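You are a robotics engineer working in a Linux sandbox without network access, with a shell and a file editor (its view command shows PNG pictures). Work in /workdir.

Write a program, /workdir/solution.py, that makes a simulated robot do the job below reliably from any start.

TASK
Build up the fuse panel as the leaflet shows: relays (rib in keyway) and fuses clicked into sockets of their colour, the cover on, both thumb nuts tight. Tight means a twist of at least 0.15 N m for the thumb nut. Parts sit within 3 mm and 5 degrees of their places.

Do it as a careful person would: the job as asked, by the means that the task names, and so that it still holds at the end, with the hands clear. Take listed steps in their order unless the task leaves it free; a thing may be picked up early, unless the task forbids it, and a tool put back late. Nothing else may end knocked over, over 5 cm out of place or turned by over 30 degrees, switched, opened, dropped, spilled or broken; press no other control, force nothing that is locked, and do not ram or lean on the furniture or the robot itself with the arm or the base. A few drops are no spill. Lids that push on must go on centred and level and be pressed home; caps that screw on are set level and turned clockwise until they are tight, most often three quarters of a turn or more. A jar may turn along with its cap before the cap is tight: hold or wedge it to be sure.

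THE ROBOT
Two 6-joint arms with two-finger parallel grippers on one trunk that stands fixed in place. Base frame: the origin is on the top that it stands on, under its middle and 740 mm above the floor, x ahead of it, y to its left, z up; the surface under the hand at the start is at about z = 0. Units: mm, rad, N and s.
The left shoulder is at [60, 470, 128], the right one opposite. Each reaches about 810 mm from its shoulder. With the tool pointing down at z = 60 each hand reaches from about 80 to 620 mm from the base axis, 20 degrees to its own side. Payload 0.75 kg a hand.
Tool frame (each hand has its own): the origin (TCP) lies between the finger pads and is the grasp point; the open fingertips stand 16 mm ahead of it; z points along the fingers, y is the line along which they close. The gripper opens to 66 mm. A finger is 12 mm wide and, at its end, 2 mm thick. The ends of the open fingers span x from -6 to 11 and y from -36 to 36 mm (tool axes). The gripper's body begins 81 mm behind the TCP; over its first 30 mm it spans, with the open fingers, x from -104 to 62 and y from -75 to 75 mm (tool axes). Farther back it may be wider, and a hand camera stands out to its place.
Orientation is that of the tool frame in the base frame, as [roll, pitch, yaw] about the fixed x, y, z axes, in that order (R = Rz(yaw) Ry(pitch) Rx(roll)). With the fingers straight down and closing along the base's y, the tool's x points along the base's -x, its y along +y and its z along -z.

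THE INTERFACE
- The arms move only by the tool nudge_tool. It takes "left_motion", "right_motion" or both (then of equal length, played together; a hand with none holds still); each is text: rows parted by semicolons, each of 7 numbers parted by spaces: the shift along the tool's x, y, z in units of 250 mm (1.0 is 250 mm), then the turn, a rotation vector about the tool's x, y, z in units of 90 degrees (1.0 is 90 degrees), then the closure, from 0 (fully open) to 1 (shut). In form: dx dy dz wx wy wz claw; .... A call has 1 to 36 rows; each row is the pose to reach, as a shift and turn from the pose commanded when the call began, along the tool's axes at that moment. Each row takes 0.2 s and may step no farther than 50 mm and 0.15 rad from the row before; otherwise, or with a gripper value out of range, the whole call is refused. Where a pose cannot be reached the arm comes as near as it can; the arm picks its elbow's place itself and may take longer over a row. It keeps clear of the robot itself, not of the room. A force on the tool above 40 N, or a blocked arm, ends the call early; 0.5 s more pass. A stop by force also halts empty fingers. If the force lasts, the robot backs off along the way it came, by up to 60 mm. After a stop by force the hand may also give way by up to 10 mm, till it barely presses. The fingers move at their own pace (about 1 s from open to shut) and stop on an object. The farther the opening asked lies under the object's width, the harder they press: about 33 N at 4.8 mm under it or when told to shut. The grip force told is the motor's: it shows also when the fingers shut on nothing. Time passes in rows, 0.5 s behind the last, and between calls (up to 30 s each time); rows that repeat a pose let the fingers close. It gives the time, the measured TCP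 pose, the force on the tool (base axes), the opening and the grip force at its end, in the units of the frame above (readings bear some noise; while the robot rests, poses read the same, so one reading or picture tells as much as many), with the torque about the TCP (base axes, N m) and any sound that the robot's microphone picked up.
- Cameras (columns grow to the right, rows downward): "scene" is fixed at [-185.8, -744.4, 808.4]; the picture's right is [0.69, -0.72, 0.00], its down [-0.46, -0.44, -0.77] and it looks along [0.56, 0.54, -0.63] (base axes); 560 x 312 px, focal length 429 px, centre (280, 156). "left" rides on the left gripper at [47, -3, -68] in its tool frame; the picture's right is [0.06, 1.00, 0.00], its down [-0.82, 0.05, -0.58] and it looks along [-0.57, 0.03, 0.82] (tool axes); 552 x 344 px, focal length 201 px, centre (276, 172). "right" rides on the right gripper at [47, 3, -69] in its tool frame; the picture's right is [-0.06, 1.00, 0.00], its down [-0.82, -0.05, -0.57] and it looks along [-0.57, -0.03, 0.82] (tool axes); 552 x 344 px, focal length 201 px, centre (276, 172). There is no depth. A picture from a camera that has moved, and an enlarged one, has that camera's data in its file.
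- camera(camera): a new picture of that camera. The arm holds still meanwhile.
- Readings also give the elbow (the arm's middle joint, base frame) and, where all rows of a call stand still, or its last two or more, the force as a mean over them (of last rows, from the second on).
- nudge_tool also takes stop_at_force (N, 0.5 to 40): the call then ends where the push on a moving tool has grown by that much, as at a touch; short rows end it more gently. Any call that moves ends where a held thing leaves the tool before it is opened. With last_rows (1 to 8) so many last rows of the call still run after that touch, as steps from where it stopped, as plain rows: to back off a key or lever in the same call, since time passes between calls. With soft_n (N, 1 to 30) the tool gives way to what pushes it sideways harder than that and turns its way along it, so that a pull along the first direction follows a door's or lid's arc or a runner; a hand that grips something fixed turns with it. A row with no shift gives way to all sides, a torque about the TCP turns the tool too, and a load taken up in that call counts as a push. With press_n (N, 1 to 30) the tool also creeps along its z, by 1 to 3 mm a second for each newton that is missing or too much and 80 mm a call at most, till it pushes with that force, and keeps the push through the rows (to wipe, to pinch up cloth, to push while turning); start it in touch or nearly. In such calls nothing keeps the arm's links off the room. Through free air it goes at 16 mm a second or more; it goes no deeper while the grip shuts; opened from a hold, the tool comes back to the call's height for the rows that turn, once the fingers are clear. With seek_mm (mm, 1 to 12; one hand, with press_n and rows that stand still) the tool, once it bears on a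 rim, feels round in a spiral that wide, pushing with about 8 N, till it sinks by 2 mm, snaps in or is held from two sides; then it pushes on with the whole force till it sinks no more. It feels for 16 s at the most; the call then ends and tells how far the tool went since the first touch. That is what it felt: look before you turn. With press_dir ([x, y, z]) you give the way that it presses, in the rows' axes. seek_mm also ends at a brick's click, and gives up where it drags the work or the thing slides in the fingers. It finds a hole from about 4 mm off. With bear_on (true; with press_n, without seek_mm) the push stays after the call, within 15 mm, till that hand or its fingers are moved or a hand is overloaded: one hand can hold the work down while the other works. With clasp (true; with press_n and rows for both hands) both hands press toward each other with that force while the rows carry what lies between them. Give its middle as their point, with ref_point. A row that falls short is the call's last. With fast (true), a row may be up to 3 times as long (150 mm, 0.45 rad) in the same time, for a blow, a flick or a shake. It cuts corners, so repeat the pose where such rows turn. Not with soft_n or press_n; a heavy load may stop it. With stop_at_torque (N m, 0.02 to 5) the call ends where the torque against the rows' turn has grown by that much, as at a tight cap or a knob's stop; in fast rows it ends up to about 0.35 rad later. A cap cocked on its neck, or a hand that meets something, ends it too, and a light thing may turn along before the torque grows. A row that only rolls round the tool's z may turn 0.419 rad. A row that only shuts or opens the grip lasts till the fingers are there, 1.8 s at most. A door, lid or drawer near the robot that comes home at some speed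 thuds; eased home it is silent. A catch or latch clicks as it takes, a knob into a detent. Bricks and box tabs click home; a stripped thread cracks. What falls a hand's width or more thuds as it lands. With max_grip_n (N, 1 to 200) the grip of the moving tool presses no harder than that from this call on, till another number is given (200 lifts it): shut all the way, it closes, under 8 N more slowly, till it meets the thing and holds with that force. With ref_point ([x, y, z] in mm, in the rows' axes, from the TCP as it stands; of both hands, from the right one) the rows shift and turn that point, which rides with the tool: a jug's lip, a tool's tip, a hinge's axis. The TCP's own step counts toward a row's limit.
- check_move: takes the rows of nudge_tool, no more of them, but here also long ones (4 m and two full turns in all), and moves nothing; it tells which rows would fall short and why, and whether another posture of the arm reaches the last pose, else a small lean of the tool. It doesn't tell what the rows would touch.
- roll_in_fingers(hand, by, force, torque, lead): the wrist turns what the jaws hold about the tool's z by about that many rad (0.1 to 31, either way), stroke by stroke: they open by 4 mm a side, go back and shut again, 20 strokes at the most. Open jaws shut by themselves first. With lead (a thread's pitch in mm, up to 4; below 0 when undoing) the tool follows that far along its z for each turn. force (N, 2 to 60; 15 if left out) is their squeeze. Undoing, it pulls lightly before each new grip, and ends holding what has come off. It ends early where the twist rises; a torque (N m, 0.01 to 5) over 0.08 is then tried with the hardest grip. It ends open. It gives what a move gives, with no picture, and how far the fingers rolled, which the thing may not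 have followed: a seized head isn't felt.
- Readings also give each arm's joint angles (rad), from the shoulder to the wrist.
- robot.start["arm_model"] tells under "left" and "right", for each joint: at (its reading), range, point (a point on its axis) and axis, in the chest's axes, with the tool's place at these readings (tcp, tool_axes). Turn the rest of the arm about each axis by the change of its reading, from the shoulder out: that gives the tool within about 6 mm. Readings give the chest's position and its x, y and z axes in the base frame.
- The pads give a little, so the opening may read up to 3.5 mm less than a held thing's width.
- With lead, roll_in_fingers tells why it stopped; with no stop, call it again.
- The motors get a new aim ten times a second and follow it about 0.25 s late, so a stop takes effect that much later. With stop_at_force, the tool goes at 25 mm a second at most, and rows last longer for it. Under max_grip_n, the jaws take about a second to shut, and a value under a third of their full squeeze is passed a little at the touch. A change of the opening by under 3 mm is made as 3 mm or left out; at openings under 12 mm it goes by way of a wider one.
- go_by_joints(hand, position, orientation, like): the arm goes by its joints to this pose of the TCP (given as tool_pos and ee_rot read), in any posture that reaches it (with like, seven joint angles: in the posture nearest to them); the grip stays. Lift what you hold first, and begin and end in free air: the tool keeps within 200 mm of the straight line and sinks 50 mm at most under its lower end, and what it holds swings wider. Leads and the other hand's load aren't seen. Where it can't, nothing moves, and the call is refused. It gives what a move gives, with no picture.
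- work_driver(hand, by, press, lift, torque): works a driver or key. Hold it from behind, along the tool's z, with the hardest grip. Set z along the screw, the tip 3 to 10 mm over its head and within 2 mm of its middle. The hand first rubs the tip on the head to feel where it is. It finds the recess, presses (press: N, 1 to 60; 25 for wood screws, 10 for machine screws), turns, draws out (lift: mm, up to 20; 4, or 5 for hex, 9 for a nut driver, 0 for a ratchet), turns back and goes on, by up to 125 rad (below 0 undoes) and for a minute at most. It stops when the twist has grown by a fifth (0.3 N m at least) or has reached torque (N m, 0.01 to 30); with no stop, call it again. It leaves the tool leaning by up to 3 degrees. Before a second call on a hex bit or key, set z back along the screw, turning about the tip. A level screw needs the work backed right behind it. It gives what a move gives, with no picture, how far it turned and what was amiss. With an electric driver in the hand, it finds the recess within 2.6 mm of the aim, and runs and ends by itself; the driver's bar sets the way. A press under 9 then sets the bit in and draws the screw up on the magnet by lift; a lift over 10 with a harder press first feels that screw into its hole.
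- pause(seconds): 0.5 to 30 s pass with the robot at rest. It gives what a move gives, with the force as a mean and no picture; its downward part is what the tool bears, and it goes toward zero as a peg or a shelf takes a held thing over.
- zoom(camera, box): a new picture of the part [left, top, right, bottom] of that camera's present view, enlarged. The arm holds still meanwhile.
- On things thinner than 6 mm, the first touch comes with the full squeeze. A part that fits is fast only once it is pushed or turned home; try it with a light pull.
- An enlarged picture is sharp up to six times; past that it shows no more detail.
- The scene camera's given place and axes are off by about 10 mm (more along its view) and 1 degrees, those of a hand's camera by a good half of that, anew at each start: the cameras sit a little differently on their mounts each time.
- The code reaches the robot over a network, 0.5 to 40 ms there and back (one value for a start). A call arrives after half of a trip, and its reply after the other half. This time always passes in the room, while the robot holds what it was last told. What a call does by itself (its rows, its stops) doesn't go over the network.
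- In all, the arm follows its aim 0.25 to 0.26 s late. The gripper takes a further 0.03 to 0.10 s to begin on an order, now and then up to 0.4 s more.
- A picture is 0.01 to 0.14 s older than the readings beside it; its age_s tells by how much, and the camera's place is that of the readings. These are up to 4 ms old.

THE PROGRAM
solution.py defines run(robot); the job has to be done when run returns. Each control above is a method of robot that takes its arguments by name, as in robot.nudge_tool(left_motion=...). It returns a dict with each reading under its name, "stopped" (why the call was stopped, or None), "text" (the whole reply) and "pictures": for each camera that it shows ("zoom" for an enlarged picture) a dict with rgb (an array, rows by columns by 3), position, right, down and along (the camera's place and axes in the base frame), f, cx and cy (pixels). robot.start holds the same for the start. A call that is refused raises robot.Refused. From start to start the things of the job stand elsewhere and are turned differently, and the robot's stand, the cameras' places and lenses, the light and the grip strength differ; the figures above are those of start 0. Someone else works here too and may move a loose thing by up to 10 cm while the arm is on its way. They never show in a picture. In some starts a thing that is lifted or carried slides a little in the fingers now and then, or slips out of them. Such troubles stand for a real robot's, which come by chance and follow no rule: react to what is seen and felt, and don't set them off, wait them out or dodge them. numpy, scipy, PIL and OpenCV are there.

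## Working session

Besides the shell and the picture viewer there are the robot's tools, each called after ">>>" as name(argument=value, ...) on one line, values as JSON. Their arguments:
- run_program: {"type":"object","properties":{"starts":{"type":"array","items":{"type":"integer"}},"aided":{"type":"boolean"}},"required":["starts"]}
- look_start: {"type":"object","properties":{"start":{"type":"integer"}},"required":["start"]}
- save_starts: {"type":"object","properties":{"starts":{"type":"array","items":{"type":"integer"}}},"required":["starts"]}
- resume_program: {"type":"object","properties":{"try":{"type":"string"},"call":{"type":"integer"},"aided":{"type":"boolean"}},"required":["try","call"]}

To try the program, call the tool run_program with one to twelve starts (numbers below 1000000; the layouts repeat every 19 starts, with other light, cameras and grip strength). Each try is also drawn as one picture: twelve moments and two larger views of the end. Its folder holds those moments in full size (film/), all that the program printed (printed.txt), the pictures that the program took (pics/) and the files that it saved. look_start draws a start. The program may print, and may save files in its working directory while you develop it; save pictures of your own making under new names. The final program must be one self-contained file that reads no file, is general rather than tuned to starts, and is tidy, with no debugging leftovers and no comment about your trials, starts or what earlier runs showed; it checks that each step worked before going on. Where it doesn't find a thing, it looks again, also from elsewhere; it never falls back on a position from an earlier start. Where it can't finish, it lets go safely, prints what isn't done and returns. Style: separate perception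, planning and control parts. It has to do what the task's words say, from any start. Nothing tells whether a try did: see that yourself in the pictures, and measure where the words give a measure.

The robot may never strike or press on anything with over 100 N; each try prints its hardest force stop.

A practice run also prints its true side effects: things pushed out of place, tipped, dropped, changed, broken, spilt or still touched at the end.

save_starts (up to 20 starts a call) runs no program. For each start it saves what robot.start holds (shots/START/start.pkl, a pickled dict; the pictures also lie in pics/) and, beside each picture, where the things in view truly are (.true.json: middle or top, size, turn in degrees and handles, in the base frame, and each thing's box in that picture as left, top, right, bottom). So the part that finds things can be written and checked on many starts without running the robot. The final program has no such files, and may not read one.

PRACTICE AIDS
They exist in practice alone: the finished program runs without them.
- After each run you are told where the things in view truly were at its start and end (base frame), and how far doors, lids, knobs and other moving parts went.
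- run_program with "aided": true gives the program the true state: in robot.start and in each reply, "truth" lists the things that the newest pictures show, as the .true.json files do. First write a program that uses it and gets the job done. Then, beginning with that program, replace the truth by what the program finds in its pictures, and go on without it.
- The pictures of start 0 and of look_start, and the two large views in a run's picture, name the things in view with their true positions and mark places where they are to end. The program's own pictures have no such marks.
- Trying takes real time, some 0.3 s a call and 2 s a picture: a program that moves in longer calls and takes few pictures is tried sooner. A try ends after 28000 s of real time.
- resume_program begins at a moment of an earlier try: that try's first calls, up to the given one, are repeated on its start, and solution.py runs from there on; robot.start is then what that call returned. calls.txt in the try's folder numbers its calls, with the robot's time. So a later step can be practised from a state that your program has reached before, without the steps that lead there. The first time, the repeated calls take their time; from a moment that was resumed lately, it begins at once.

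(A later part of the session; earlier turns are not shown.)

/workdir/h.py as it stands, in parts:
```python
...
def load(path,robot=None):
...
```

```bash
cd /workdir; cat pv.py; ls runs/033_start9 | head -40; ls shots
```

```text
"""pv.py COLS RUN:START:CALL:tag ... -> tmp/g.png with the last overlay of that tag at or before the call"""
import sys,glob,cv2,re,numpy as np
cols=int(sys.argv[1]); ims=[]; W=1500//cols
for a in sys.argv[2:]:
    r,s,n,tags=a.split(':')
    for tag in tags.split(','):
        fs=[f for f in sorted(glob.glob(f'runs/{int(r):03d}_start{s}/d*_{tag}*.jpg')) if int(re.search(r'/d(\d+)',f)[1])<=int(n)]
        im=cv2.imread(fs[-1]); im=cv2.resize(im,(W,int(W*344/552)),interpolation=cv2.INTER_AREA)
        cv2.putText(im,f's{s} '+fs[-1].split('/d')[-1][:-4],(4,im.shape[0]-6),0,.45,(255,255,0),1); ims.append(im)
while len(ims)%cols: ims.append(ims[0]*0)
cv2.imwrite('tmp/g.png',np.vstack([np.hstack(ims[i:i+cols]) for i in range(0,len(ims),cols)]))
calls.txt
d0170_update.jpg
d0174_hover.jpg
d0179_update.jpg
d0183_hover.jpg
d0194_update.jpg
d0198_hover.jpg
d0212_update.jpg
d0216_hover.jpg
d0226_update.jpg
d0230_hover.jpg
d0239_update.jpg
d0243_hover.jpg
d0254_update.jpg
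d0258_hover.jpg
d0271_update.jpg
d0275_hover.jpg
d0286_update.jpg
d0291_update.jpg
d0295_hover.jpg
d0305_update.jpg
d0309_hover.jpg
d0319_update.jpg
d0323_hover.jpg
d0333_update.jpg
d0337_hover.jpg
d0348_update.jpg
d0352_hover.jpg
d0357_update.jpg
d0361_hover.jpg
d0374_update.jpg
d0378_hover.jpg
d0383_update.jpg
d0387_hover.jpg
d0402_update.jpg
d0406_hover.jpg
d0416_update.jpg
d0420_hover.jpg
d0429_update.jpg
d0434_update.jpg
0
1
10
11
12
13
14
15
16
17
18
2
3
4
5
6
7
8
9
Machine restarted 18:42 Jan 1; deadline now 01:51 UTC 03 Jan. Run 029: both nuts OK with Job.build
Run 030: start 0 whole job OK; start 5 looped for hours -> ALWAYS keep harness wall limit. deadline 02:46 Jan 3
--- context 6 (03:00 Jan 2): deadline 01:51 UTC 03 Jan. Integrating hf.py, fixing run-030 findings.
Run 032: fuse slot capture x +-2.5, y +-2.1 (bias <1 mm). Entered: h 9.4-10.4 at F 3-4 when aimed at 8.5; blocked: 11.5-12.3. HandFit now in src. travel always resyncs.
```

```bash
cd /workdir; python3 pv.py 2 33:9:170:update 33:9:174:hover 33:9:183:hover 33:9:216:hover 33:9:226:update 33:9:323:hover
```

```text
(no output)
```

View /workdir/tmp/g.png

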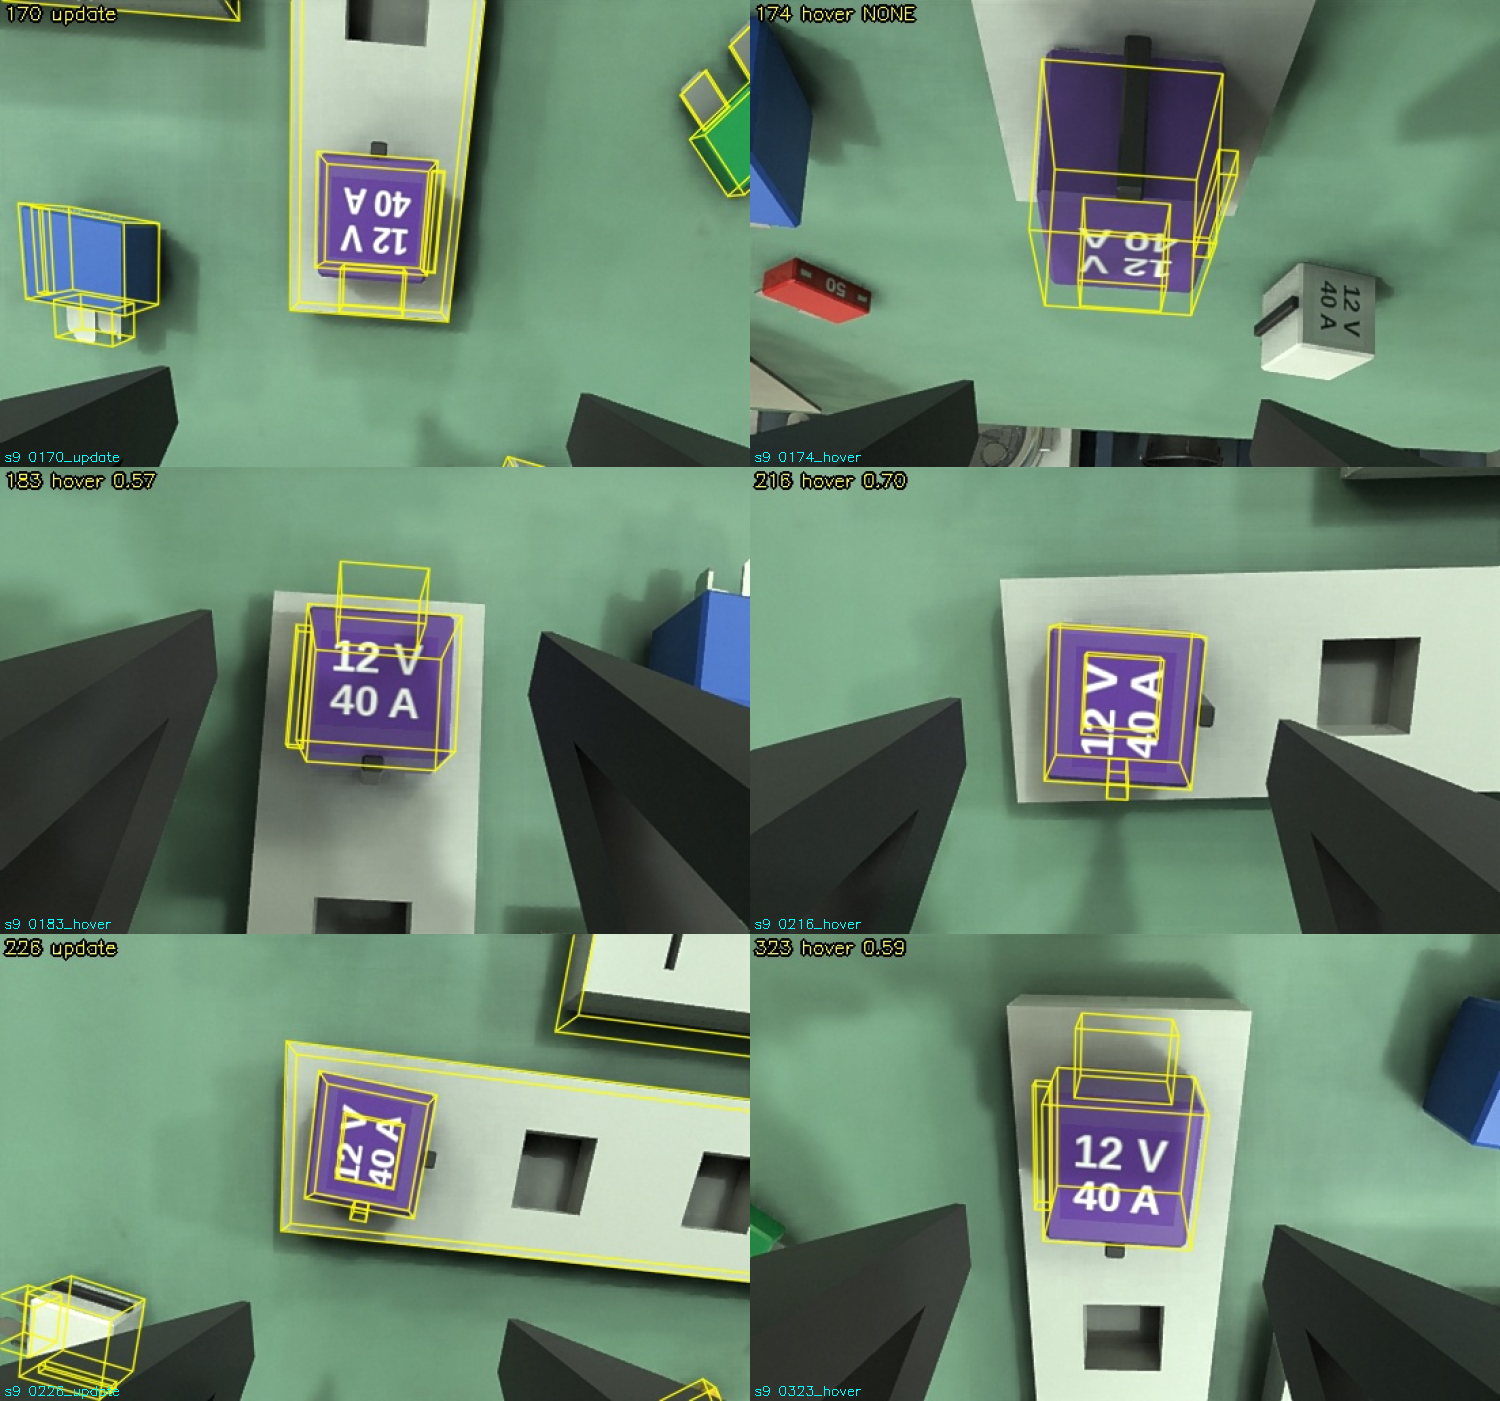

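```bash
cd /workdir; grep -n "TROUBLE\|missing \['" runs/033_start15/log.txt | cut -c1-230 | head -30; python3 - <<'E'
import json,glob
for s in range(19):
    seen={}
    for f in glob.glob(f'shots/{s}/pics/*.true.json'):
        d=json.load(open(f))
        d=d if isinstance(d,list) else d.get('things',d)
        for t in d:
            seen[(t['name'],tuple(t.get('middle',t.get('top'))))]=t
    print(s,[(n,p) for (n,p) in seen if p[2]>17 and ('fuse' in n or 'relay' in n or 'nut' in n) ])
E
python3 -c "
import json;print(json.load(open('/workdir/shots/9/pics/000_scene.true.json')))" | head -c 1500
```

```text
2:159   update 78.0s ['orf 0.91 [71 34  5]', 'blf 0.90 [182 -89   5]', 'yef 0.89 [442 100   4]', 'blf 0.89 [ 38 238   4]', 'yef 0.89 [299 110   4]', 'yef 0.88 [158  33   5]', 'orf 0.88 [438 162   4]', 'ref 0.88 [ 424 -100    4]', 
4:165   update 7.0s ['orf 0.88 [439 164   4]', 'whr 0.86 [412 223  14]', 'grf 0.84 [422 275   4]', 'ref 0.73 [479 267   4]', 'yef 0.54 [443 101   4]'] missing ['green fuse']
38:236   update 1.8s ['whr 0.82 [518 209  14]', 'ref 0.81 [480 267   4]', 'grf 0.81 [423 274   4]'] missing ['green fuse']
73:307   update 0.7s ['pur 0.82 [243 454  14]'] missing ['green fuse']
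107:370   update 1.5s ['orf 0.85 [71 31  4]', 'blr 0.82 [ 87 -31  14]', 'dat 0.72 [ 133 -150   10]'] missing ['green fuse']
141:437   update 0.9s ['blr 0.86 [ 91 331  14]'] missing ['blue fuse', 'green fuse']
142:442   update 1.9s ['blf 0.89 [ 39 238   5]', 'grf 0.81 [119 182   4]', 'blr 0.81 [ 91 332  14]'] missing ['green fuse']
143:447   update 2.5s ['blf 0.89 [ 39 237   5]', 'grf 0.81 [118 181   4]', 'blr 0.78 [ 91 331  14]', 'yef 0.66 [300 110   5]'] missing ['green fuse']
144:452   update 1.6s ['blf 0.91 [ 40 237   5]', 'blr 0.78 [ 91 331  14]'] missing ['green fuse']
163:470   TROUBLE the fingers missed the blue relay [ 89.33 330.88  14.13]
165:475   update 2.2s ['blf 0.91 [ 40 237   5]', 'blr 0.86 [ 91 332  14]'] missing ['green fuse']
166:480   update 2.3s ['blf 0.90 [ 39 238   5]', 'grf 0.83 [119 182   4]', 'orf 0.80 [73 33  4]', 'blr 0.79 [ 90 332  14]'] missing ['green fuse']
167:485   update 3.0s ['blf 0.91 [ 39 237   5]', 'grf 0.82 [119 181   4]', 'blr 0.78 [ 91 331  14]', 'yef 0.62 [300 110   5]'] missing ['green fuse']
168:490   update 3.9s ['blf 0.92 [ 40 237   5]', 'blr 0.77 [ 91 331  14]'] missing ['green fuse']
170:494   update 1.1s ['blr 0.84 [ 90 330  14]'] missing ['green fuse']
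189:512   TROUBLE the fingers missed the blue relay [ 88.74 330.35  15.7 ]
191:517   update 1.1s ['blr 0.84 [ 90 330  14]'] missing ['green fuse']
192:522   update 1.9s ['blf 0.89 [ 39 238   5]', 'grf 0.81 [119 182   4]', 'blr 0.80 [ 91 332  14]'] missing ['green fuse']
193:527   update 2.5s ['blf 0.88 [ 39 237   5]', 'grf 0.82 [119 181   4]', 'blr 0.78 [ 91 331  14]', 'yef 0.61 [301 110   5]'] missing ['green fuse']
194:532   update 1.6s ['blf 0.92 [ 40 237   5]', 'blr 0.78 [ 91 331  14]'] missing ['green fuse']
196:536   update 0.9s ['blr 0.82 [ 90 331  14]'] missing ['green fuse']
255:652   update 1.3s ['yef 0.94 [442  99   5]', 'yef 0.71 [299 111   5]', 'orf 0.55 [439 161   4]'] missing ['green fuse']
281:702   update 0.5s ['orf 0.93 [439 162   5]'] missing ['green fuse']
315:764   update 1.3s ['grf 0.92 [118 181   5]'] missing ['green fuse']
349:832   update 1.8s ['blf 0.95 [ 38 237   5]'] missing ['green fuse']
383:898   update 1.4s ['yef 0.93 [157  31   5]', 'orf 0.58 [71 31  4]'] missing ['green fuse']
417:969   update 0.5s ['ref 0.91 [ 424 -101    4]'] missing ['green fuse']
451:1030   update 0.6s ['grf 0.88 [423 275   5]'] missing ['green fuse']
487:1091   update 0.8s ['orf 0.92 [71 31  5]'] missing ['green fuse']
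521:1172   update 1.0s ['blf 0.95 [181 -88   5]'] missing ['green fuse']
{'time_s': 0.0, 'things': [{'name': 'panel cover', 'centre': [291.0, -469.0, 29.0], 'size': [280.0, 158.0, 57.0], 'yaw': 63.0, 'tilt': 0, 'foot_top_z': [0.0, 57.0], 'box': [346, 80, 442, 139]}, {'name': 'blue relay', 'centre': [449.0, 222.0, 14.0], 'size': [28.0, 31.0, 36.0], 'yaw': -26.0, 'tilt': 90, 'foot_top_z': [0.0, 28.0]}, {'name': 'white relay', 'centre': [525.0, 373.0, 14.0], 'size': [28.0, 31.0, 36.0], 'yaw': -33.0, 'tilt': 90, 'foot_top_z': [0.0, 28.0], 'box': [133, 71, 146, 84]}, {'name': 'purple relay', 'centre': [426.0, 309.0, 27.0], 'size': [28.0, 31.0, 36.0], 'yaw': -90.0, 'tilt': 0, 'foot_top_z': [9.0, 45.0]}, {'name': 'white relay', 'centre': [156.0, 237.0, 14.0], 'size': [28.0, 31.0, 36.0], 'yaw': 143.0, 'tilt': 90, 'foot_top_z': [0.0, 28.0], 'box': [181, 172, 192, 184]}, {'name': 'blue relay', 'centre': [168.0, 148.0, 14.0], 'size': [28.0, 31.0, 36.0], 'yaw': 125.0, 'tilt': 90, 'foot_top_z': [0.0, 28.0], 'box': [208, 165, 220, 178]}, {'name': 'green blade fuse', 'centre': [417.0, 140.0, 5.0], 'size': [29.0, 9.0, 34.0], 'yaw': -96.0, 'tilt': 90, 'foot_top_z': [0.0, 9.0], 'box': [206, 96, 215, 106]}, {'name': 'yellow blade fuse', 'centre': [299.0, 395.0, 5.0], 'size': [29.0, 9.0, 34.0], 'yaw': 38.0, 'tilt': 90, 'foot_top_z': [0.0, 9.0], 'box': [134, 137, 144, 147]}, {'name': 'red blade fuse', 'centre': [544.0, 194.0, 5.0], 'size': [29.0, 9.0, 34.0], 'yaw': -144.0, 'tilt': 90, 'foot_top_z': [0.0, 9.0]}, {'name': 'yellow blade fuse', 'centre': [427.0, 52.0, 5.0Traceback (most recent call last):
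  File "<stdin>", line 8, in <module>
TypeError: 'NoneType' object is not iterable
```

```bash
cd /workdir; python3 - <<'E'
import json,glob
for s in range(19):
    seen={}
    for f in glob.glob(f'shots/{s}/pics/*.true.json'):
        for t in json.load(open(f))['things']:
            if 'centre' in t: seen[(t['name'],tuple(t['centre']))]=t
    print(s,len(seen),[(n,p,seen[n,p]['tilt'],seen[n,p]['yaw']) for (n,p) in seen if ('fuse' in n and 'blade' in n and (p[2]>5.5 or seen[n,p]['tilt']!=90)) or ('relay' in n and 'carrier' not in n and (p[2]>14.5 or seen[n,p]['tilt']!=90)) or ('nut' in n and seen[n,p]['tilt']!=0) ])
E
sed -n 2p runs/033_start15/log.txt; sed -n 141,200p runs/033_start15/log.txt | cut -c1-200; cat t6.py; cat dev.py
```

```text
0 16 [('blue blade fuse', (268.0, 113.0, 9.0), 106, -178.0)]
1 16 []
2 16 []
3 16 []
4 16 []
5 16 [('white relay', (242.0, 115.0, 15.0), 78, 166.0)]
6 16 []
7 16 [('green blade fuse', (290.0, 106.0, 10.0), 105, 78.0), ('yellow blade fuse', (258.0, 119.0, 5.0), 93, -112.0)]
8 16 [('green blade fuse', (299.0, 124.0, 6.0), 74, -69.0)]
9 16 [('purple relay', (426.0, 309.0, 27.0), 0, -90.0), ('blue blade fuse', (299.0, 108.0, 8.0), 90, -168.0), ('yellow blade fuse', (396.0, -74.0, 6.0), 90, -62.0)]
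10 16 [('blue blade fuse', (205.0, 68.0, 5.0), 92, -154.0)]
11 16 [('yellow blade fuse', (257.0, 107.0, 10.0), 90, -4.0)]
12 16 [('red blade fuse', (259.0, 128.0, 7.0), 86, 64.0)]
13 16 []
14 16 [('white relay', (255.0, 58.0, 15.0), 75, 1.0)]
15 16 [('green blade fuse', (253.0, 141.0, 25.0), 0, 90.0)]
16 16 []
17 16 []
18 16 []
159   update 78.0s ['orf 0.91 [71 34  5]', 'blf 0.90 [182 -89   5]', 'yef 0.89 [442 100   4]', 'blf 0.89 [ 38 238   4]', 'yef 0.89 [299 110   4]', 'yef 0.88 [158  33   5]', 'orf 0.88 [438 162   4]', 'ref 0.88 [ 424 -100    4]', 'grf 0.86 [118 182   4]', 'blr 0.84 [ 89 332  14]', 'whr 0.83 [411 224  14]', 'ref 0.82 [478 267   4]', 'grf 0.80 [422 276   5]', 'whr 0.79 [517 209  14]', 'blr 0.73 [ 87 -30  14]', 'dat 0.65 [ 364 -217   10]', 'pur 0.64 [242 453  14]', 'dat 0.59 [ 135 -150   10]', 'dac 0.55 [ 466 -451   47]'] missing ['green fuse']
437   update 0.9s ['blr 0.86 [ 91 331  14]'] missing ['blue fuse', 'green fuse']
442   update 1.9s ['blf 0.89 [ 39 238   5]', 'grf 0.81 [119 182   4]', 'blr 0.81 [ 91 332  14]'] missing ['green fuse']
447   update 2.5s ['blf 0.89 [ 39 237   5]', 'grf 0.81 [118 181   4]', 'blr 0.78 [ 91 331  14]', 'yef 0.66 [300 110   5]'] missing ['green fuse']
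452   update 1.6s ['blf 0.91 [ 40 237   5]', 'blr 0.78 [ 91 331  14]'] missing ['green fuse']
452 == advance sim 586 wall 551
452  take blue relay [ 91. 331.  14.] left cost 3.5 open 45 tilt 38 -> [130. -40.  14.]
456   hover 0.51 dz 0.1 [ 0.6  0.1 -2.1] [-0.   1.5  0.1]
457    SHORT nudge_tool
458    SHORT nudge_tool
459    SHORT nudge_tool
460    SHORT nudge_tool
460    settle x3 [ 1.1 -2.2 20.3] F [-0.2  0.2  1.3]
461    SHORT nudge_tool
462    SHORT nudge_tool
463    SHORT nudge_tool
464    SHORT nudge_tool
465    SHORT nudge_tool
466    SHORT nudge_tool
467    SHORT nudge_tool
468    SHORT nudge_tool
469    SHORT nudge_tool
469    settle x8 [ 1.4 -1.5 34.9] F [ 0.  -0.3  0.8]
470   TROUBLE the fingers missed the blue relay [ 89.33 330.88  14.13]
471 == advance sim 610 wall 569
475   update 2.2s ['blf 0.91 [ 40 237   5]', 'blr 0.86 [ 91 332  14]'] missing ['green fuse']
480   update 2.3s ['blf 0.90 [ 39 238   5]', 'grf 0.83 [119 182   4]', 'orf 0.80 [73 33  4]', 'blr 0.79 [ 90 332  14]'] missing ['green fuse']
485   update 3.0s ['blf 0.91 [ 39 237   5]', 'grf 0.82 [119 181   4]', 'blr 0.78 [ 91 331  14]', 'yef 0.62 [300 110   5]'] missing ['green fuse']
490   update 3.9s ['blf 0.92 [ 40 237   5]', 'blr 0.77 [ 91 331  14]'] missing ['green fuse']
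490 == advance sim 634 wall 596
494   update 1.1s ['blr 0.84 [ 90 330  14]'] missing ['green fuse']
494 == advance sim 640 wall 600
494  take blue relay [ 90. 330.  14.] left cost 3.3 open 45 tilt 38 -> [430.  20.  14.]
498   hover 0.85 dz 1.7 [ 0.4  1.7 -1. ] [-0.  -0.3 -0. ]
499    SHORT nudge_tool
500    SHORT nudge_tool
501    SHORT nudge_tool
502    SHORT nudge_tool
502    settle x3 [-0.1 -2.9 16.6] F [-0.1 -1.5  1.6]
503    SHORT nudge_tool
504    SHORT nudge_tool
505    SHORT nudge_tool
506    SHORT nudge_tool
507    SHORT nudge_tool
508    SHORT nudge_tool
509    SHORT nudge_tool
510    SHORT nudge_tool
511    SHORT nudge_tool
511    settle x8 [-0.1 -2.3 41.1] F [-0.2  0.4  1. ]
512   TROUBLE the fingers missed the blue relay [ 88.74 330.35  15.7 ]
513 == advance sim 657 wall 611
517   update 1.1s ['blr 0.84 [ 90 330  14]'] missing ['green fuse']
522   update 1.9s ['blf 0.89 [ 39 238   5]', 'grf 0.81 [119 182   4]', 'blr 0.80 [ 91 332  14]'] missing ['green fuse']
527   update 2.5s ['blf 0.88 [ 39 237   5]', 'grf 0.82 [119 181   4]', 'blr 0.78 [ 91 331  14]', 'yef 0.61 [301 110   5]'] missing ['green fuse']
532   update 1.6s ['blf 0.92 [ 40 237   5]', 'blr 0.78 [ 91 331  14]'] missing ['green fuse']
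532 == advance sim 679 wall 631
536   update 0.9s ['blr 0.82 [ 90 331  14]'] missing ['green fuse']
536 == advance sim 686 wall 635
536  take blue relay [ 90. 331.  14.] left cost 3.7 open 50 tilt 20 -> [430.  20.  14.]
540   hover 0.85 dz 0.2 [-0.3  0.2  0.4] [-0.1  1.8 -0.8]
542    settle x1 [-0.3  0.2 -0.2] F [-0.5  0.   1.1]
from dev import *
def normed(V):
    for v in V:
        c=v.rgb[::6,::6]; t=likeness(c,'table')>.8
        if t.mean()>.05: v.rgb*=np.clip(160/np.median(c[t][:,1]),.6,1.8)
    return V
def top(sc,V,s=.75,xr=(-20,780),yr=(-720,640)):
    im=mosaic(V,xr,yr,z=8,s=s,grid=100)
    px=lambda P: np.int32(np.c_[(yr[1]-P[:,1])*s,(xr[1]-P[:,0])*s])
    for b in sc.boxes(): cv2.polylines(im,[cv2.convexHull(px(b.corners()))],True,(0,0,255) if b in sc.clutter else (255,255,0),1)
    cv2.polylines(im,[px(sc.table)],True,(255,0,255),1)
    for t in sc.things: cv2.putText(im,f'{t.colour[:2]}{t.kind.name[0]} {t.score:.2f}',tuple(map(int,px(t.place[None])[0]+[-20,-16])),0,.35,(0,0,0))
    return im
if __name__=='__main__':
    ims=[]
    for s in sys.argv[1:]:
        job,kw=load_state(None,'s'+s); V=normed(kw['views']); sc=Scene(); sc.panel=job.scene.panel
        t0=time.time(); sc.survey(V)
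        from collections import Counter
        want=Counter(f'{k.colour} {k.kind.name}' for k in sc.sockets)+Counter({'dark thumb nut':2,'dark cover':1}); got=Counter(map(str,sc.things))
        print(s,f'{time.time()-t0:.0f}s','fix',[round(f.score,2) for f in sc.fixtures],'missing',dict(want-got),'extra',dict(got-want),'clutter',len(sc.clutter),'low',[(str(t),round(float(t.score),2)) for t in sc.things if t.score<.6],'odd',[(str(t),t.place[2].round()) for t in sc.things if abs(t.place[2]-t.kind.rests[0][1])>1])
        pickle.dump(sc,open(f'tmp/scene{s}.pkl','wb'))
        ims.append(top(sc,V,1.05 if len(sys.argv)==2 else .55))
    sheet(ims,1 if len(ims)==1 else 2)
from fp import *
import json,glob,pickle,sys,os,time
np.set_printoptions(suppress=True,linewidth=200,precision=2,legacy='1.25')
def pic(path):
    d=json.load(open(path[:-4]+'.json')); d['rgb']=cv2.imread(path)[:,:,::-1]; return d
def bgr(view,scale=1,gamma=1):
    im=(255*np.clip(view.rgb[:,:,::-1].astype(np.float32)/255,0,1)**gamma).astype(np.uint8)
    return cv2.resize(im,None,fx=scale,fy=scale,interpolation=cv2.INTER_CUBIC if scale>1 else cv2.INTER_AREA)
def dots(im,view,P,col=(0,255,255),r=1):
    s=im.shape[1]/view.size[0]
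    for u in (view.pixels(np.atleast_2d(P))+.5)*s-.5:
        if abs(u).max()<5000: cv2.circle(im,tuple(int(v*16) for v in u),int(16*r),col,-1,cv2.LINE_AA,4)
    return im
def wire(im,view,box,col=(0,255,255)):
    s=im.shape[1]/view.size[0]; C=box.corners()
    if view.depth(C).min()<5: return im
    u=(((view.pixels(C)+.5)*s-.5)*16).astype(int)
    for i in range(8):
        for b in (1,2,4):
            if not i&b: cv2.line(im,tuple(map(int,u[i])),tuple(map(int,u[i|b])),col,1,cv2.LINE_AA,4)
    return im
def text(im,s,y=14): cv2.putText(im,s,(3,y),0,.45,(0,0,0),3); cv2.putText(im,s,(3,y),0,.45,(0,255,255),1); return im
def sheet(ims,cols,out='/workdir/tmp/g.png'):
    H=max(i.shape[0] for i in ims);W=max(i.shape[1] for i in ims)
    ims=[cv2.copyMakeBorder(i,0,H-i.shape[0],0,W-i.shape[1],cv2.BORDER_CONSTANT) for i in ims]
    while len(ims)%cols: ims.append(np.zeros_like(ims[0]))
    cv2.imwrite(out,np.vstack([np.hstack(ims[i:i+cols]) for i in range(0,len(ims),cols)]))
def data(run,s):
    d=pickle.load(open(f'/workdir/runs/{run:03d}_start{s}/data.pkl','rb'))
    for v in [v for vs in d['survey'] for v in vs]+[v for t,vs in d['close'] for v in vs]: v.rgb=v.rgb.astype(np.float32); v.clear=getattr(v,'clear',np.ones(v.rgb.shape[:2],np.float32))
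    return d
def loadlog(d):
    out=[]
    with open(d+'/log.pkl','rb') as f:
        while True:
            try: out.append(pickle.load(f))
            except EOFError: return out
def mosaic(views,xr,yr,z=0,s=1,grid=50,T=np.eye(4),gamma=1):
    x=np.arange(xr[1],xr[0],-1/s); y=np.arange(yr[1],yr[0],-1/s)
    P=apply(T,np.stack(np.broadcast_arrays(x[:,None],y[None,:],z),-1)); out=np.zeros(P.shape,np.float32); best=np.full(P.shape[:2],1e9)
    for v in views:
        uv=v.pixels(P); d=norm(P[...,:2]-v.eye[:2])/v.eye[2]
        ok=v.holds(uv)&(v.depth(P)>10)&(d<best)
        if hasattr(v,'tool'):
            m=np.zeros(v.rgb.shape[:2],np.uint8); F=finger_sections(v.width)
            for sg in (1,-1): cv2.fillConvexPoly(m,cv2.convexHull(v.pixels(apply(v.tool,F[:11].reshape(-1,3)*[1,sg,1])).astype(np.int32)),1)
            ok&=sample(cv2.dilate(m,np.ones((9,9))),uv)==0
        out[ok]=sample(v.rgb,uv)[ok]; best[ok]=d[ok]
    im=(255*np.clip(out/255,0,1)**gamma).astype(np.uint8)[:,:,::-1].copy()
    for t in range(int(np.ceil(xr[0]/grid))*grid,int(xr[1]),grid):
        u=min(int(round((xr[1]-t)*s)),len(x)-1); im[u,::5]=(0,255,255); cv2.putText(im,str(t),(2,u+4),0,.35,(0,255,255))
    for t in range(int(np.ceil(yr[0]/grid))*grid,int(yr[1]),grid):
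        u=min(int(round((yr[1]-t)*s)),len(y)-1); im[::5,u]=(0,255,255); cv2.putText(im,str(t),(u-10,10),0,.35,(0,255,255))
    return im

def show(view,thing,size=40,cell=.35,label=''):
    sp=view.spotlight(thing.place,size,cell); im=bgr(sp)
    for b in thing.boxes(): wire(im,sp,b)
    return text(im,label)
def centre(th):
    C=np.vstack([b.corners() for b in th.kind.boxes]); return apply(th.pose,(C.min(0)+C.max(0))/2)
def save_state(job,name,**kw):
    r=job.robot; job.robot=None
    for a in job.arms: a.robot=None
    pickle.dump((job,kw),open(f'/workdir/tmp/state_{name}.pkl','wb')); job.robot=r
    for a in job.arms: a.robot=r
    print('STATE',name,'t',max(a.reading['time_s'] for a in job.arms))
def load_state(robot,name):
    job,kw=pickle.load(open(f'/workdir/tmp/state_{name}.pkl','rb')); job.robot=robot
    for a in job.arms: a.robot=robot
    for v in kw.get('views',[]): v.rgb=v.rgb.astype(np.float32); v.clear=v.clear.astype(np.float32)
    for t in job.scene.things+job.scene.sockets: t.kind=KINDS[t.kind.name]
    return job,kw
def dump(name,im): cv2.imwrite(name+'.png',im)
def asview(job,path,side,width=66):
    p=pic(path); arm=job.arms[side=='right']
    read=arm.chain.joints(camera_frame(p)@inv(arm.mount))
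    v=View(p,arm.camera_pose(read+arm.offsets),arm.gains); v.read,v.tool,v.width=read,arm.chain.tool(read+arm.offsets),width
    return v
```

```bash
cd /workdir; grep -c . runs/033_start15/log.txt; sed -n 460,482p runs/033_start15/calls.txt | cut -c1-330; ls runs/033_start15/ | grep -v "^d0\|^d1\|^d2" | head -30; ls runs/033_start15/pics | head; python3 pv.py 2 33:15:442:update 33:15:447:update 33:15:452:update 33:15:437:update
```

```text
610
460 601.4 s nudge_tool
461 602.1 s nudge_tool
462 602.8 s nudge_tool
463 603.5 s nudge_tool
464 604.2 s nudge_tool
465 604.9 s nudge_tool
466 605.7 s nudge_tool
467 606.4 s nudge_tool
468 607.1 s nudge_tool
469 607.8 s nudge_tool
470 608.7 s nudge_tool
471 610.0 s nudge_tool
472 610.8 s go_by_joints
473 613.4 s nudge_tool
474 614.4 s pause
475 614.4 s zoom
476 616.7 s go_by_joints
477 618.0 s nudge_tool
478 619.0 s pause
479 619.0 s zoom
480 619.1 s zoom
481 622.0 s go_by_joints
482 625.3 s nudge_tool
calls.txt
film
film.png
hand0202.pkl
hand0280.pkl
hand0345.pkl
hand0409.pkl
hand0572.pkl
hand0621.pkl
hand0673.pkl
hand0736.pkl
hand0800.pkl
hand0868.pkl
hand0933.pkl
hand1003.pkl
hand1063.pkl
hand1135.pkl
hand1208.pkl
hand1297.pkl
hov0169.pkl
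hov0185.pkl
hov0241.pkl
hov0262.pkl
hov0311.pkl
hov0329.pkl
hov0374.pkl
hov0394.pkl
hov0456.pkl
hov0498.pkl
hov0540.pkl
000_left.json
000_left.png
000_right.json
000_right.png
000_scene.json
000_scene.png
010_zoom.json
010_zoom.png
015_zoom.json
015_zoom.png
```

View /workdir/tmp/g.png

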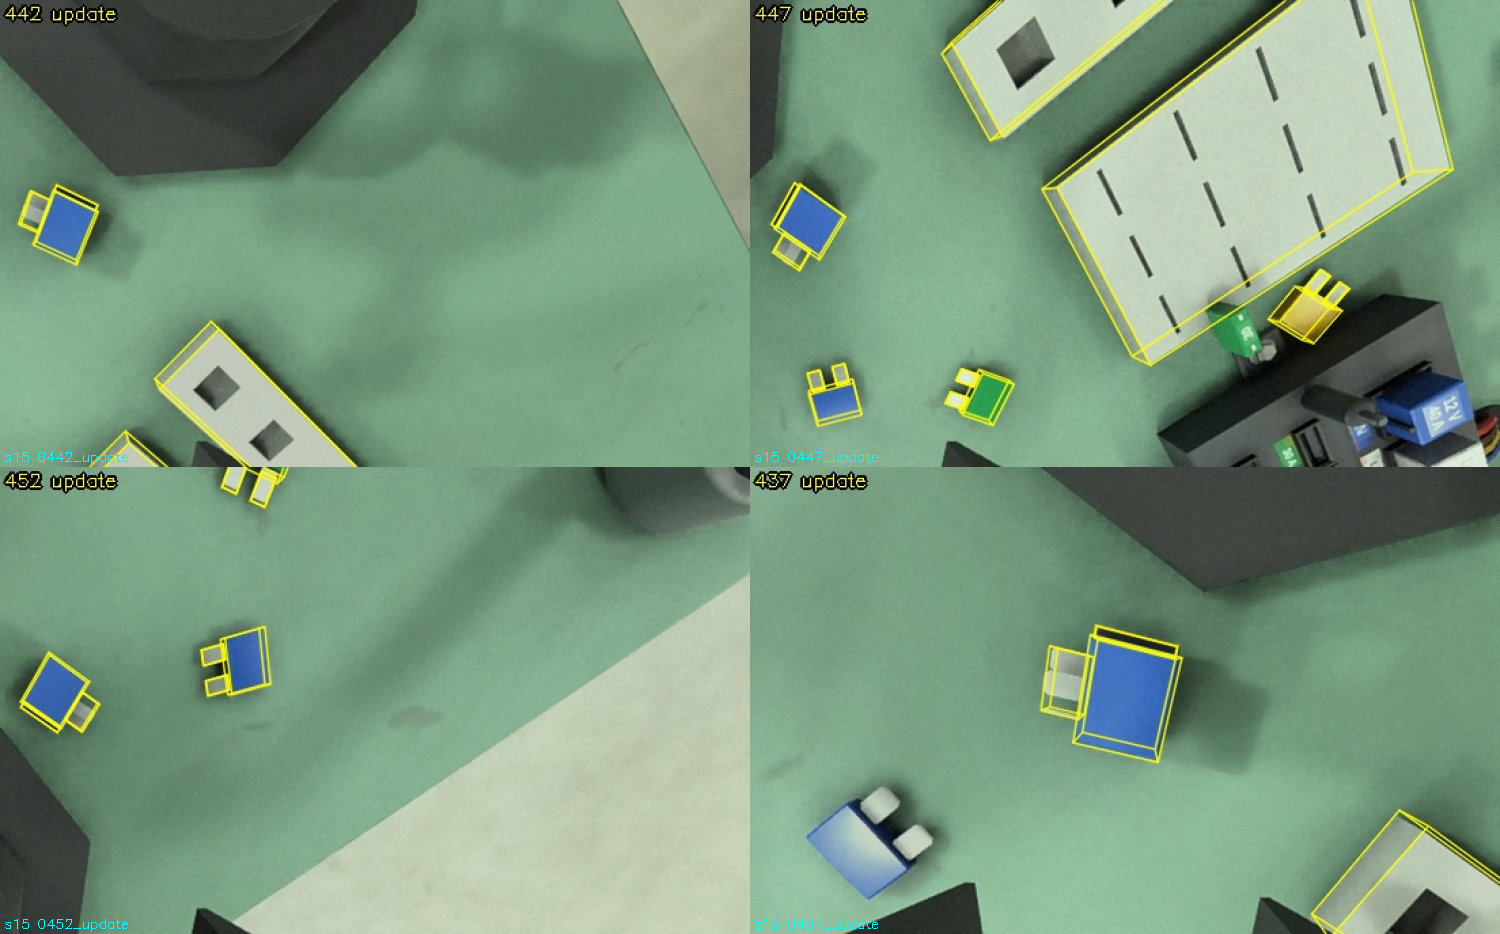

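```bash
cd /workdir; grep -n "purple" runs/033_start12/log.txt | cut -c1-170 | head -24; n=$(grep -n -m1 "take purple" runs/033_start12/log.txt | cut -d: -f1); sed -n "$n,+75p" runs/033_start12/log.txt | cut -c1-170
```

```text
74:310  take purple relay [327. 433.  14.] left cost 0.8 open 45 tilt 0 -> [ 90. 100.  14.]
82:325  take purple relay [ 90. 100.  14.] left cost 0.7 open 45 tilt 49 -> purple relay in row 1, place 3 from the right
95:352   FITTED purple relay in row 1, place 3 from the right False
109:368   TROUBLE the purple relay in row 1, place 3 from the right did not click
123:383   TROUBLE the purple relay in row 1, place 3 from the right did not click
125:384   TROUBLE the purple relay in row 1, place 3 from the right has to be put in again
127:385  take purple relay [310. -53.  50.] right cost 0.4 open 45 tilt 0 -> purple relay in row 1, place 3 from the right
140:416   FITTED purple relay in row 1, place 3 from the right False
154:429   TROUBLE the purple relay in row 1, place 3 from the right did not click
168:444   TROUBLE the purple relay in row 1, place 3 from the right did not click
170:445   TROUBLE the purple relay in row 1, place 3 from the right has to be put in again
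172:446  take purple relay [310. -53.  50.] left cost 0.4 open 45 tilt 15 -> purple relay in row 1, place 3 from the right
185:481   FITTED purple relay in row 1, place 3 from the right False
199:499   TROUBLE the purple relay in row 1, place 3 from the right did not click
213:514   TROUBLE the purple relay in row 1, place 3 from the right did not click
215:515   TROUBLE the purple relay in row 1, place 3 from the right has to be put in again
217:516  take purple relay [310. -53.  50.] left cost 0.4 open 45 tilt 15 -> purple relay in row 1, place 3 from the right
223:529   TROUBLE the purple relay slipped from the fingers [306.84 -49.78 106.87]
227:535  take purple relay [312. -52.  53.] left cost 0.9 open 45 tilt 49 -> purple relay in row 1, place 3 from the right
232:544   TROUBLE the fingers missed the purple relay [308.63 -52.77  52.51]
236:549  take purple relay [311. -52.  51.] right cost 0.4 open 42 tilt 15 -> purple relay in row 1, place 3 from the right
241:561   TROUBLE the fingers missed the purple relay [309.84 -51.55  52.3 ]
245:566  take purple relay [311. -51.  53.] left cost 0.8 open 45 tilt 49 -> purple relay in row 1, place 3 from the right
250:586   TROUBLE the fingers missed the purple relay [307.78 -51.51  52.52]
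310  take purple relay [327. 433.  14.] left cost 0.8 open 45 tilt 0 -> [ 90. 100.  14.]
314   hover 0.51 dz 0.0 [ 0.2 -0.   0.4] [ 0.  -0.3 -0. ]
315    settle x0 [ 0.8 -0.2  0.9] F [ 0.6 -0.1  1.9]
317    settle x1 [-0.3 -0.3 -0.5] F [0.4 0.3 1.6]
318    shut 29.7
319   width 29.7
322    settle x0 [-0.4  0.   1. ] F [ 0.5 -1.7  0.4]
325 == advance sim 439 wall 440
325  take purple relay [ 90. 100.  14.] left cost 0.7 open 45 tilt 49 -> purple relay in row 1, place 3 from the right
329   hover 0.67 dz -0.3 [ 4.   0.3 -1.3] [ 0.2 -0.8  0.1]
331    settle x1 [ 0.  -0.3 -0.7] F [-0.2 -0.6  0.9]
333    settle x1 [ 0.5  0.3 -0.3] F [-1.   0.   0.1]
334    shut 29.7
335   width 29.7
343   hand 0.62 [ 2.4 -1.6  1.7] [0. 0. 0.]
344   labels 133 0.69 [ 0.1  0.1 -0.2] [-0. -0. -0.]
346    settle x1 [ 0.2 -0.2 -0.1] F [-2.2  1.2  0.7]
348    press 9 z 67.0 moved [-0.2  1.  -1.2] F [ 1.8 -4.7  5.4] w 29.7
349    press 16 z 65.7 moved [ 0.1  1.9 -2.9] F [ 4.5 -7.1 11.4] w 29.7
350    press 0 z 62.8 moved [ 0.4  0.4 -0. ] F [-0.5  1.3  0.6] w 29.7
350   push_in True [-0.4 -2.4  5. ] [-0.4 -0.4 -0.2] z0 57.8
352   FITTED purple relay in row 1, place 3 from the right False
352 == advance sim 469 wall 468
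353    shut 0.0
359    settle x1 [-0.3  0.  -0.8] F [2.4 3.  1.2]
361    press 12 z 79.8 moved [-0.3 -0.1 -0.6] F [ 0.2  0.7 14. ] w 0.0
362    press 21 z 79.1 moved [-1.2 -1.2 -1.1] F [-0.9 -3.  21.2] w 0.0
363    press 28 z 78.1 moved [-1.4 -1.3 -0.4] F [-0.8 -1.8 32. ] w 0.0
364    press 33 z 77.7 moved [-1.5 -1.3 -0. ] F [ 1.   2.  36.7] w 0.0
365    STOP nudge_tool stopped in row 2 (right hand): the force on the tool passed its limit at 41 N (the readings are from after the stop); the commanded pose is now the
365    press 37 z 77.6 moved [-3.2  0.1  0.5] F [0.8 0.2 0.9] w 0.0
366    STOP nudge_tool stopped in row 14 (right hand): the force on the tool passed its limit at 44 N (the readings are from after the stop); the commanded pose is now th
366    press 41 z 78.1 moved [-2.7 -0.3 -0.3] F [ 0.4 -0.4  2.7] w 0.0
367    press 0 z 77.8 moved [ 0.2 -0.1 -0. ] F [-0.1  0.1  3.7] w 0.0
367   click False right lean 0.0 off [-2.5 -0.4 -3.7]
368   TROUBLE the purple relay in row 1, place 3 from the right did not click
369 == advance sim 495 wall 490
370    shut 0.0
374    settle x1 [ 0.4 -0.7 -0.7] F [0.2 1.4 1.3]
376    press 12 z 79.6 moved [ 0.2 -0.4 -1.4] F [ 1.   0.3 10.9] w 0.0
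377    press 21 z 78.2 moved [ 0.3 -0.4 -0.1] F [-0.8 -0.1 20.6] w 0.0
378    press 28 z 78.1 moved [-0.1 -0.2 -0.1] F [ 2.1  2.5 31.6] w 0.0
379    press 33 z 78.0 moved [-0.2 -0.2 -0. ] F [ 0.6  1.6 33.6] w 0.0
380    STOP nudge_tool stopped in row 2 (right hand): the force on the tool passed its limit at 41 N (the readings are from after the stop); the commanded pose is now the
380    press 37 z 78.0 moved [ 0.2 -0.4  0.3] F [0.4 1.4 3.2] w 0.0
381    STOP nudge_tool stopped in row 14 (right hand): the force on the tool passed its limit at 40 N (the readings are from after the stop); the commanded pose is now th
381    press 41 z 78.3 moved [-0.1 -0.4 -0.1] F [0.6 1.4 2.8] w 0.0
382    press 0 z 78.2 moved [0.  0.  0.1] F [0.3 2.  2.4] w 0.0
382   click False right lean 0.0 off [-0.1 -0.4 -3.3]
383   TROUBLE the purple relay in row 1, place 3 from the right did not click
384 == advance sim 513 wall 506
384   TROUBLE the purple relay in row 1, place 3 from the right has to be put in again
385 == advance sim 514 wall 508
385  take purple relay [310. -53.  50.] right cost 0.4 open 45 tilt 0 -> purple relay in row 1, place 3 from the right
389   hover 0.69 dz 2.0 [1.5 0.2 2. ] [0.  0.1 0.7]
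390    settle x0 [-0.1 -0.8  0.8] F [-0.1 -0.2  1.3]
391    settle x0 [ 0.1 -0.   0.6] F [1.1 0.4 0.8]
392    shut 30.0
393   width 30.0
401   hand 0.58 [ 2.4 -1.9 -1.9] [-1.6  0.   0. ]
402   labels 121 0.64 [-0.5  0.2 -0. ] [-0. -0. -0.]
410    settle x7 [ 0.2  0.1 -0.9] F [2.6 3.6 0.4]
412    press 9 z 77.3 moved [-0.3  0.5 -1.4] F [0.7 0.4 3.8] w 30.0
413    press 16 z 75.9 moved [-0.2  0.3 -3.1] F [ 0.9  1.6 10.2] w 30.0
414    press 0 z 72.8 moved [ 0.  -0.1  0.2] F [-0.9 -1.4  0.5] w 30.0
414   push_in True [ 0.2 -0.1  5.5] [ 0.2 -0.1  0.1] z0 67.4
416   FITTED purple relay in row 1, place 3 from the right False
416 == advance sim 542 wall 537
417    shut 0.0
420    settle x0 [ 0.3 -0.6 -0.1] F [2.6 4.7 0.1]
422    press 12 z 79.9 moved [ 1.5 -0.7 -0.5] F [-0.4 -0.3  9. ] w 0.0
423    press 21 z 79.4 moved [ 0.1 -1.  -1.4] F [ 0.1  1.8 22.8] w 0.0
424    press 28 z 78.0 moved [-0.1 -1.  -0.1] F [-1.8 -1.2 28.6] w 0.0
425    press 33 z 77.9 moved [-0.1 -1.  -0.1] F [ 0.3  1.7 37.4] w 0.0
426    STOP nudge_tool stopped in row 2 (right hand): the force on the tool passed its limit at 41 N (the readings are from after the stop); the commanded pose is now the
426    press 37 z 77.8 moved [-2.8 -0.4  0.8] F [-0.5 -1.9  0.7] w 0.0
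```

```bash
cd /workdir; python3 pv.py 2 33:12:314:hover 33:12:329:hover 33:12:343:hand 33:12:344:sight 33:12:389:hover 33:12:535:update; sed -n 217,226p runs/033_start12/log.txt | cut -c1-170; grep -n "purple" runs/033_start12/log.txt | cut -c1-170 | tail -8
```

```text
516  take purple relay [310. -53.  50.] left cost 0.4 open 45 tilt 15 -> purple relay in row 1, place 3 from the right
522   hover 0.66 dz 1.6 [ 1.  -1.   1.6] [-0.   0.1 -0.4]
526    settle x3 [-0.4  0.4 -4.5] F [ 3.2 -5.5  0.2]
527    settle x0 [-0.   0.2 -0.3] F [ 0.3 -0.6  0.6]
528    shut 30.0
529    STOP nudge_tool stopped in row 5 (left hand): the held thing left the tool; the commanded pose is now the measured one
529   TROUBLE the purple relay slipped from the fingers [306.84 -49.78 106.87]
530 == advance sim 687 wall 649
535   update 5.3s ['pur 0.65 [312 -52  53]'] missing []
535 == advance sim 693 wall 658
386:849  take purple relay [311. -53.  51.] right cost 0.7 open 42 tilt 47 -> purple relay in row 1, place 3 from the right
391:859   TROUBLE the fingers missed the purple relay [310.61 -51.26  51.05]
395:864  take purple relay [312. -52.  53.] right cost 3.0 open 45 tilt 0 -> [ 130. -200.   14.]
400:873   TROUBLE the fingers missed the purple relay [311.71 -52.24  52.51]
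404:878  take purple relay [312. -51.  53.] right cost 3.0 open 45 tilt 0 -> [ 130. -200.   14.]
409:888   TROUBLE the fingers missed the purple relay [308.54 -50.52  52.5 ]
413:893  take purple relay [310. -52.  51.] right cost 2.4 open 45 tilt 0 -> purple relay in row 1, place 3 from the right
426:920   FITTED purple relay in row 1, place 3 from the right False
```

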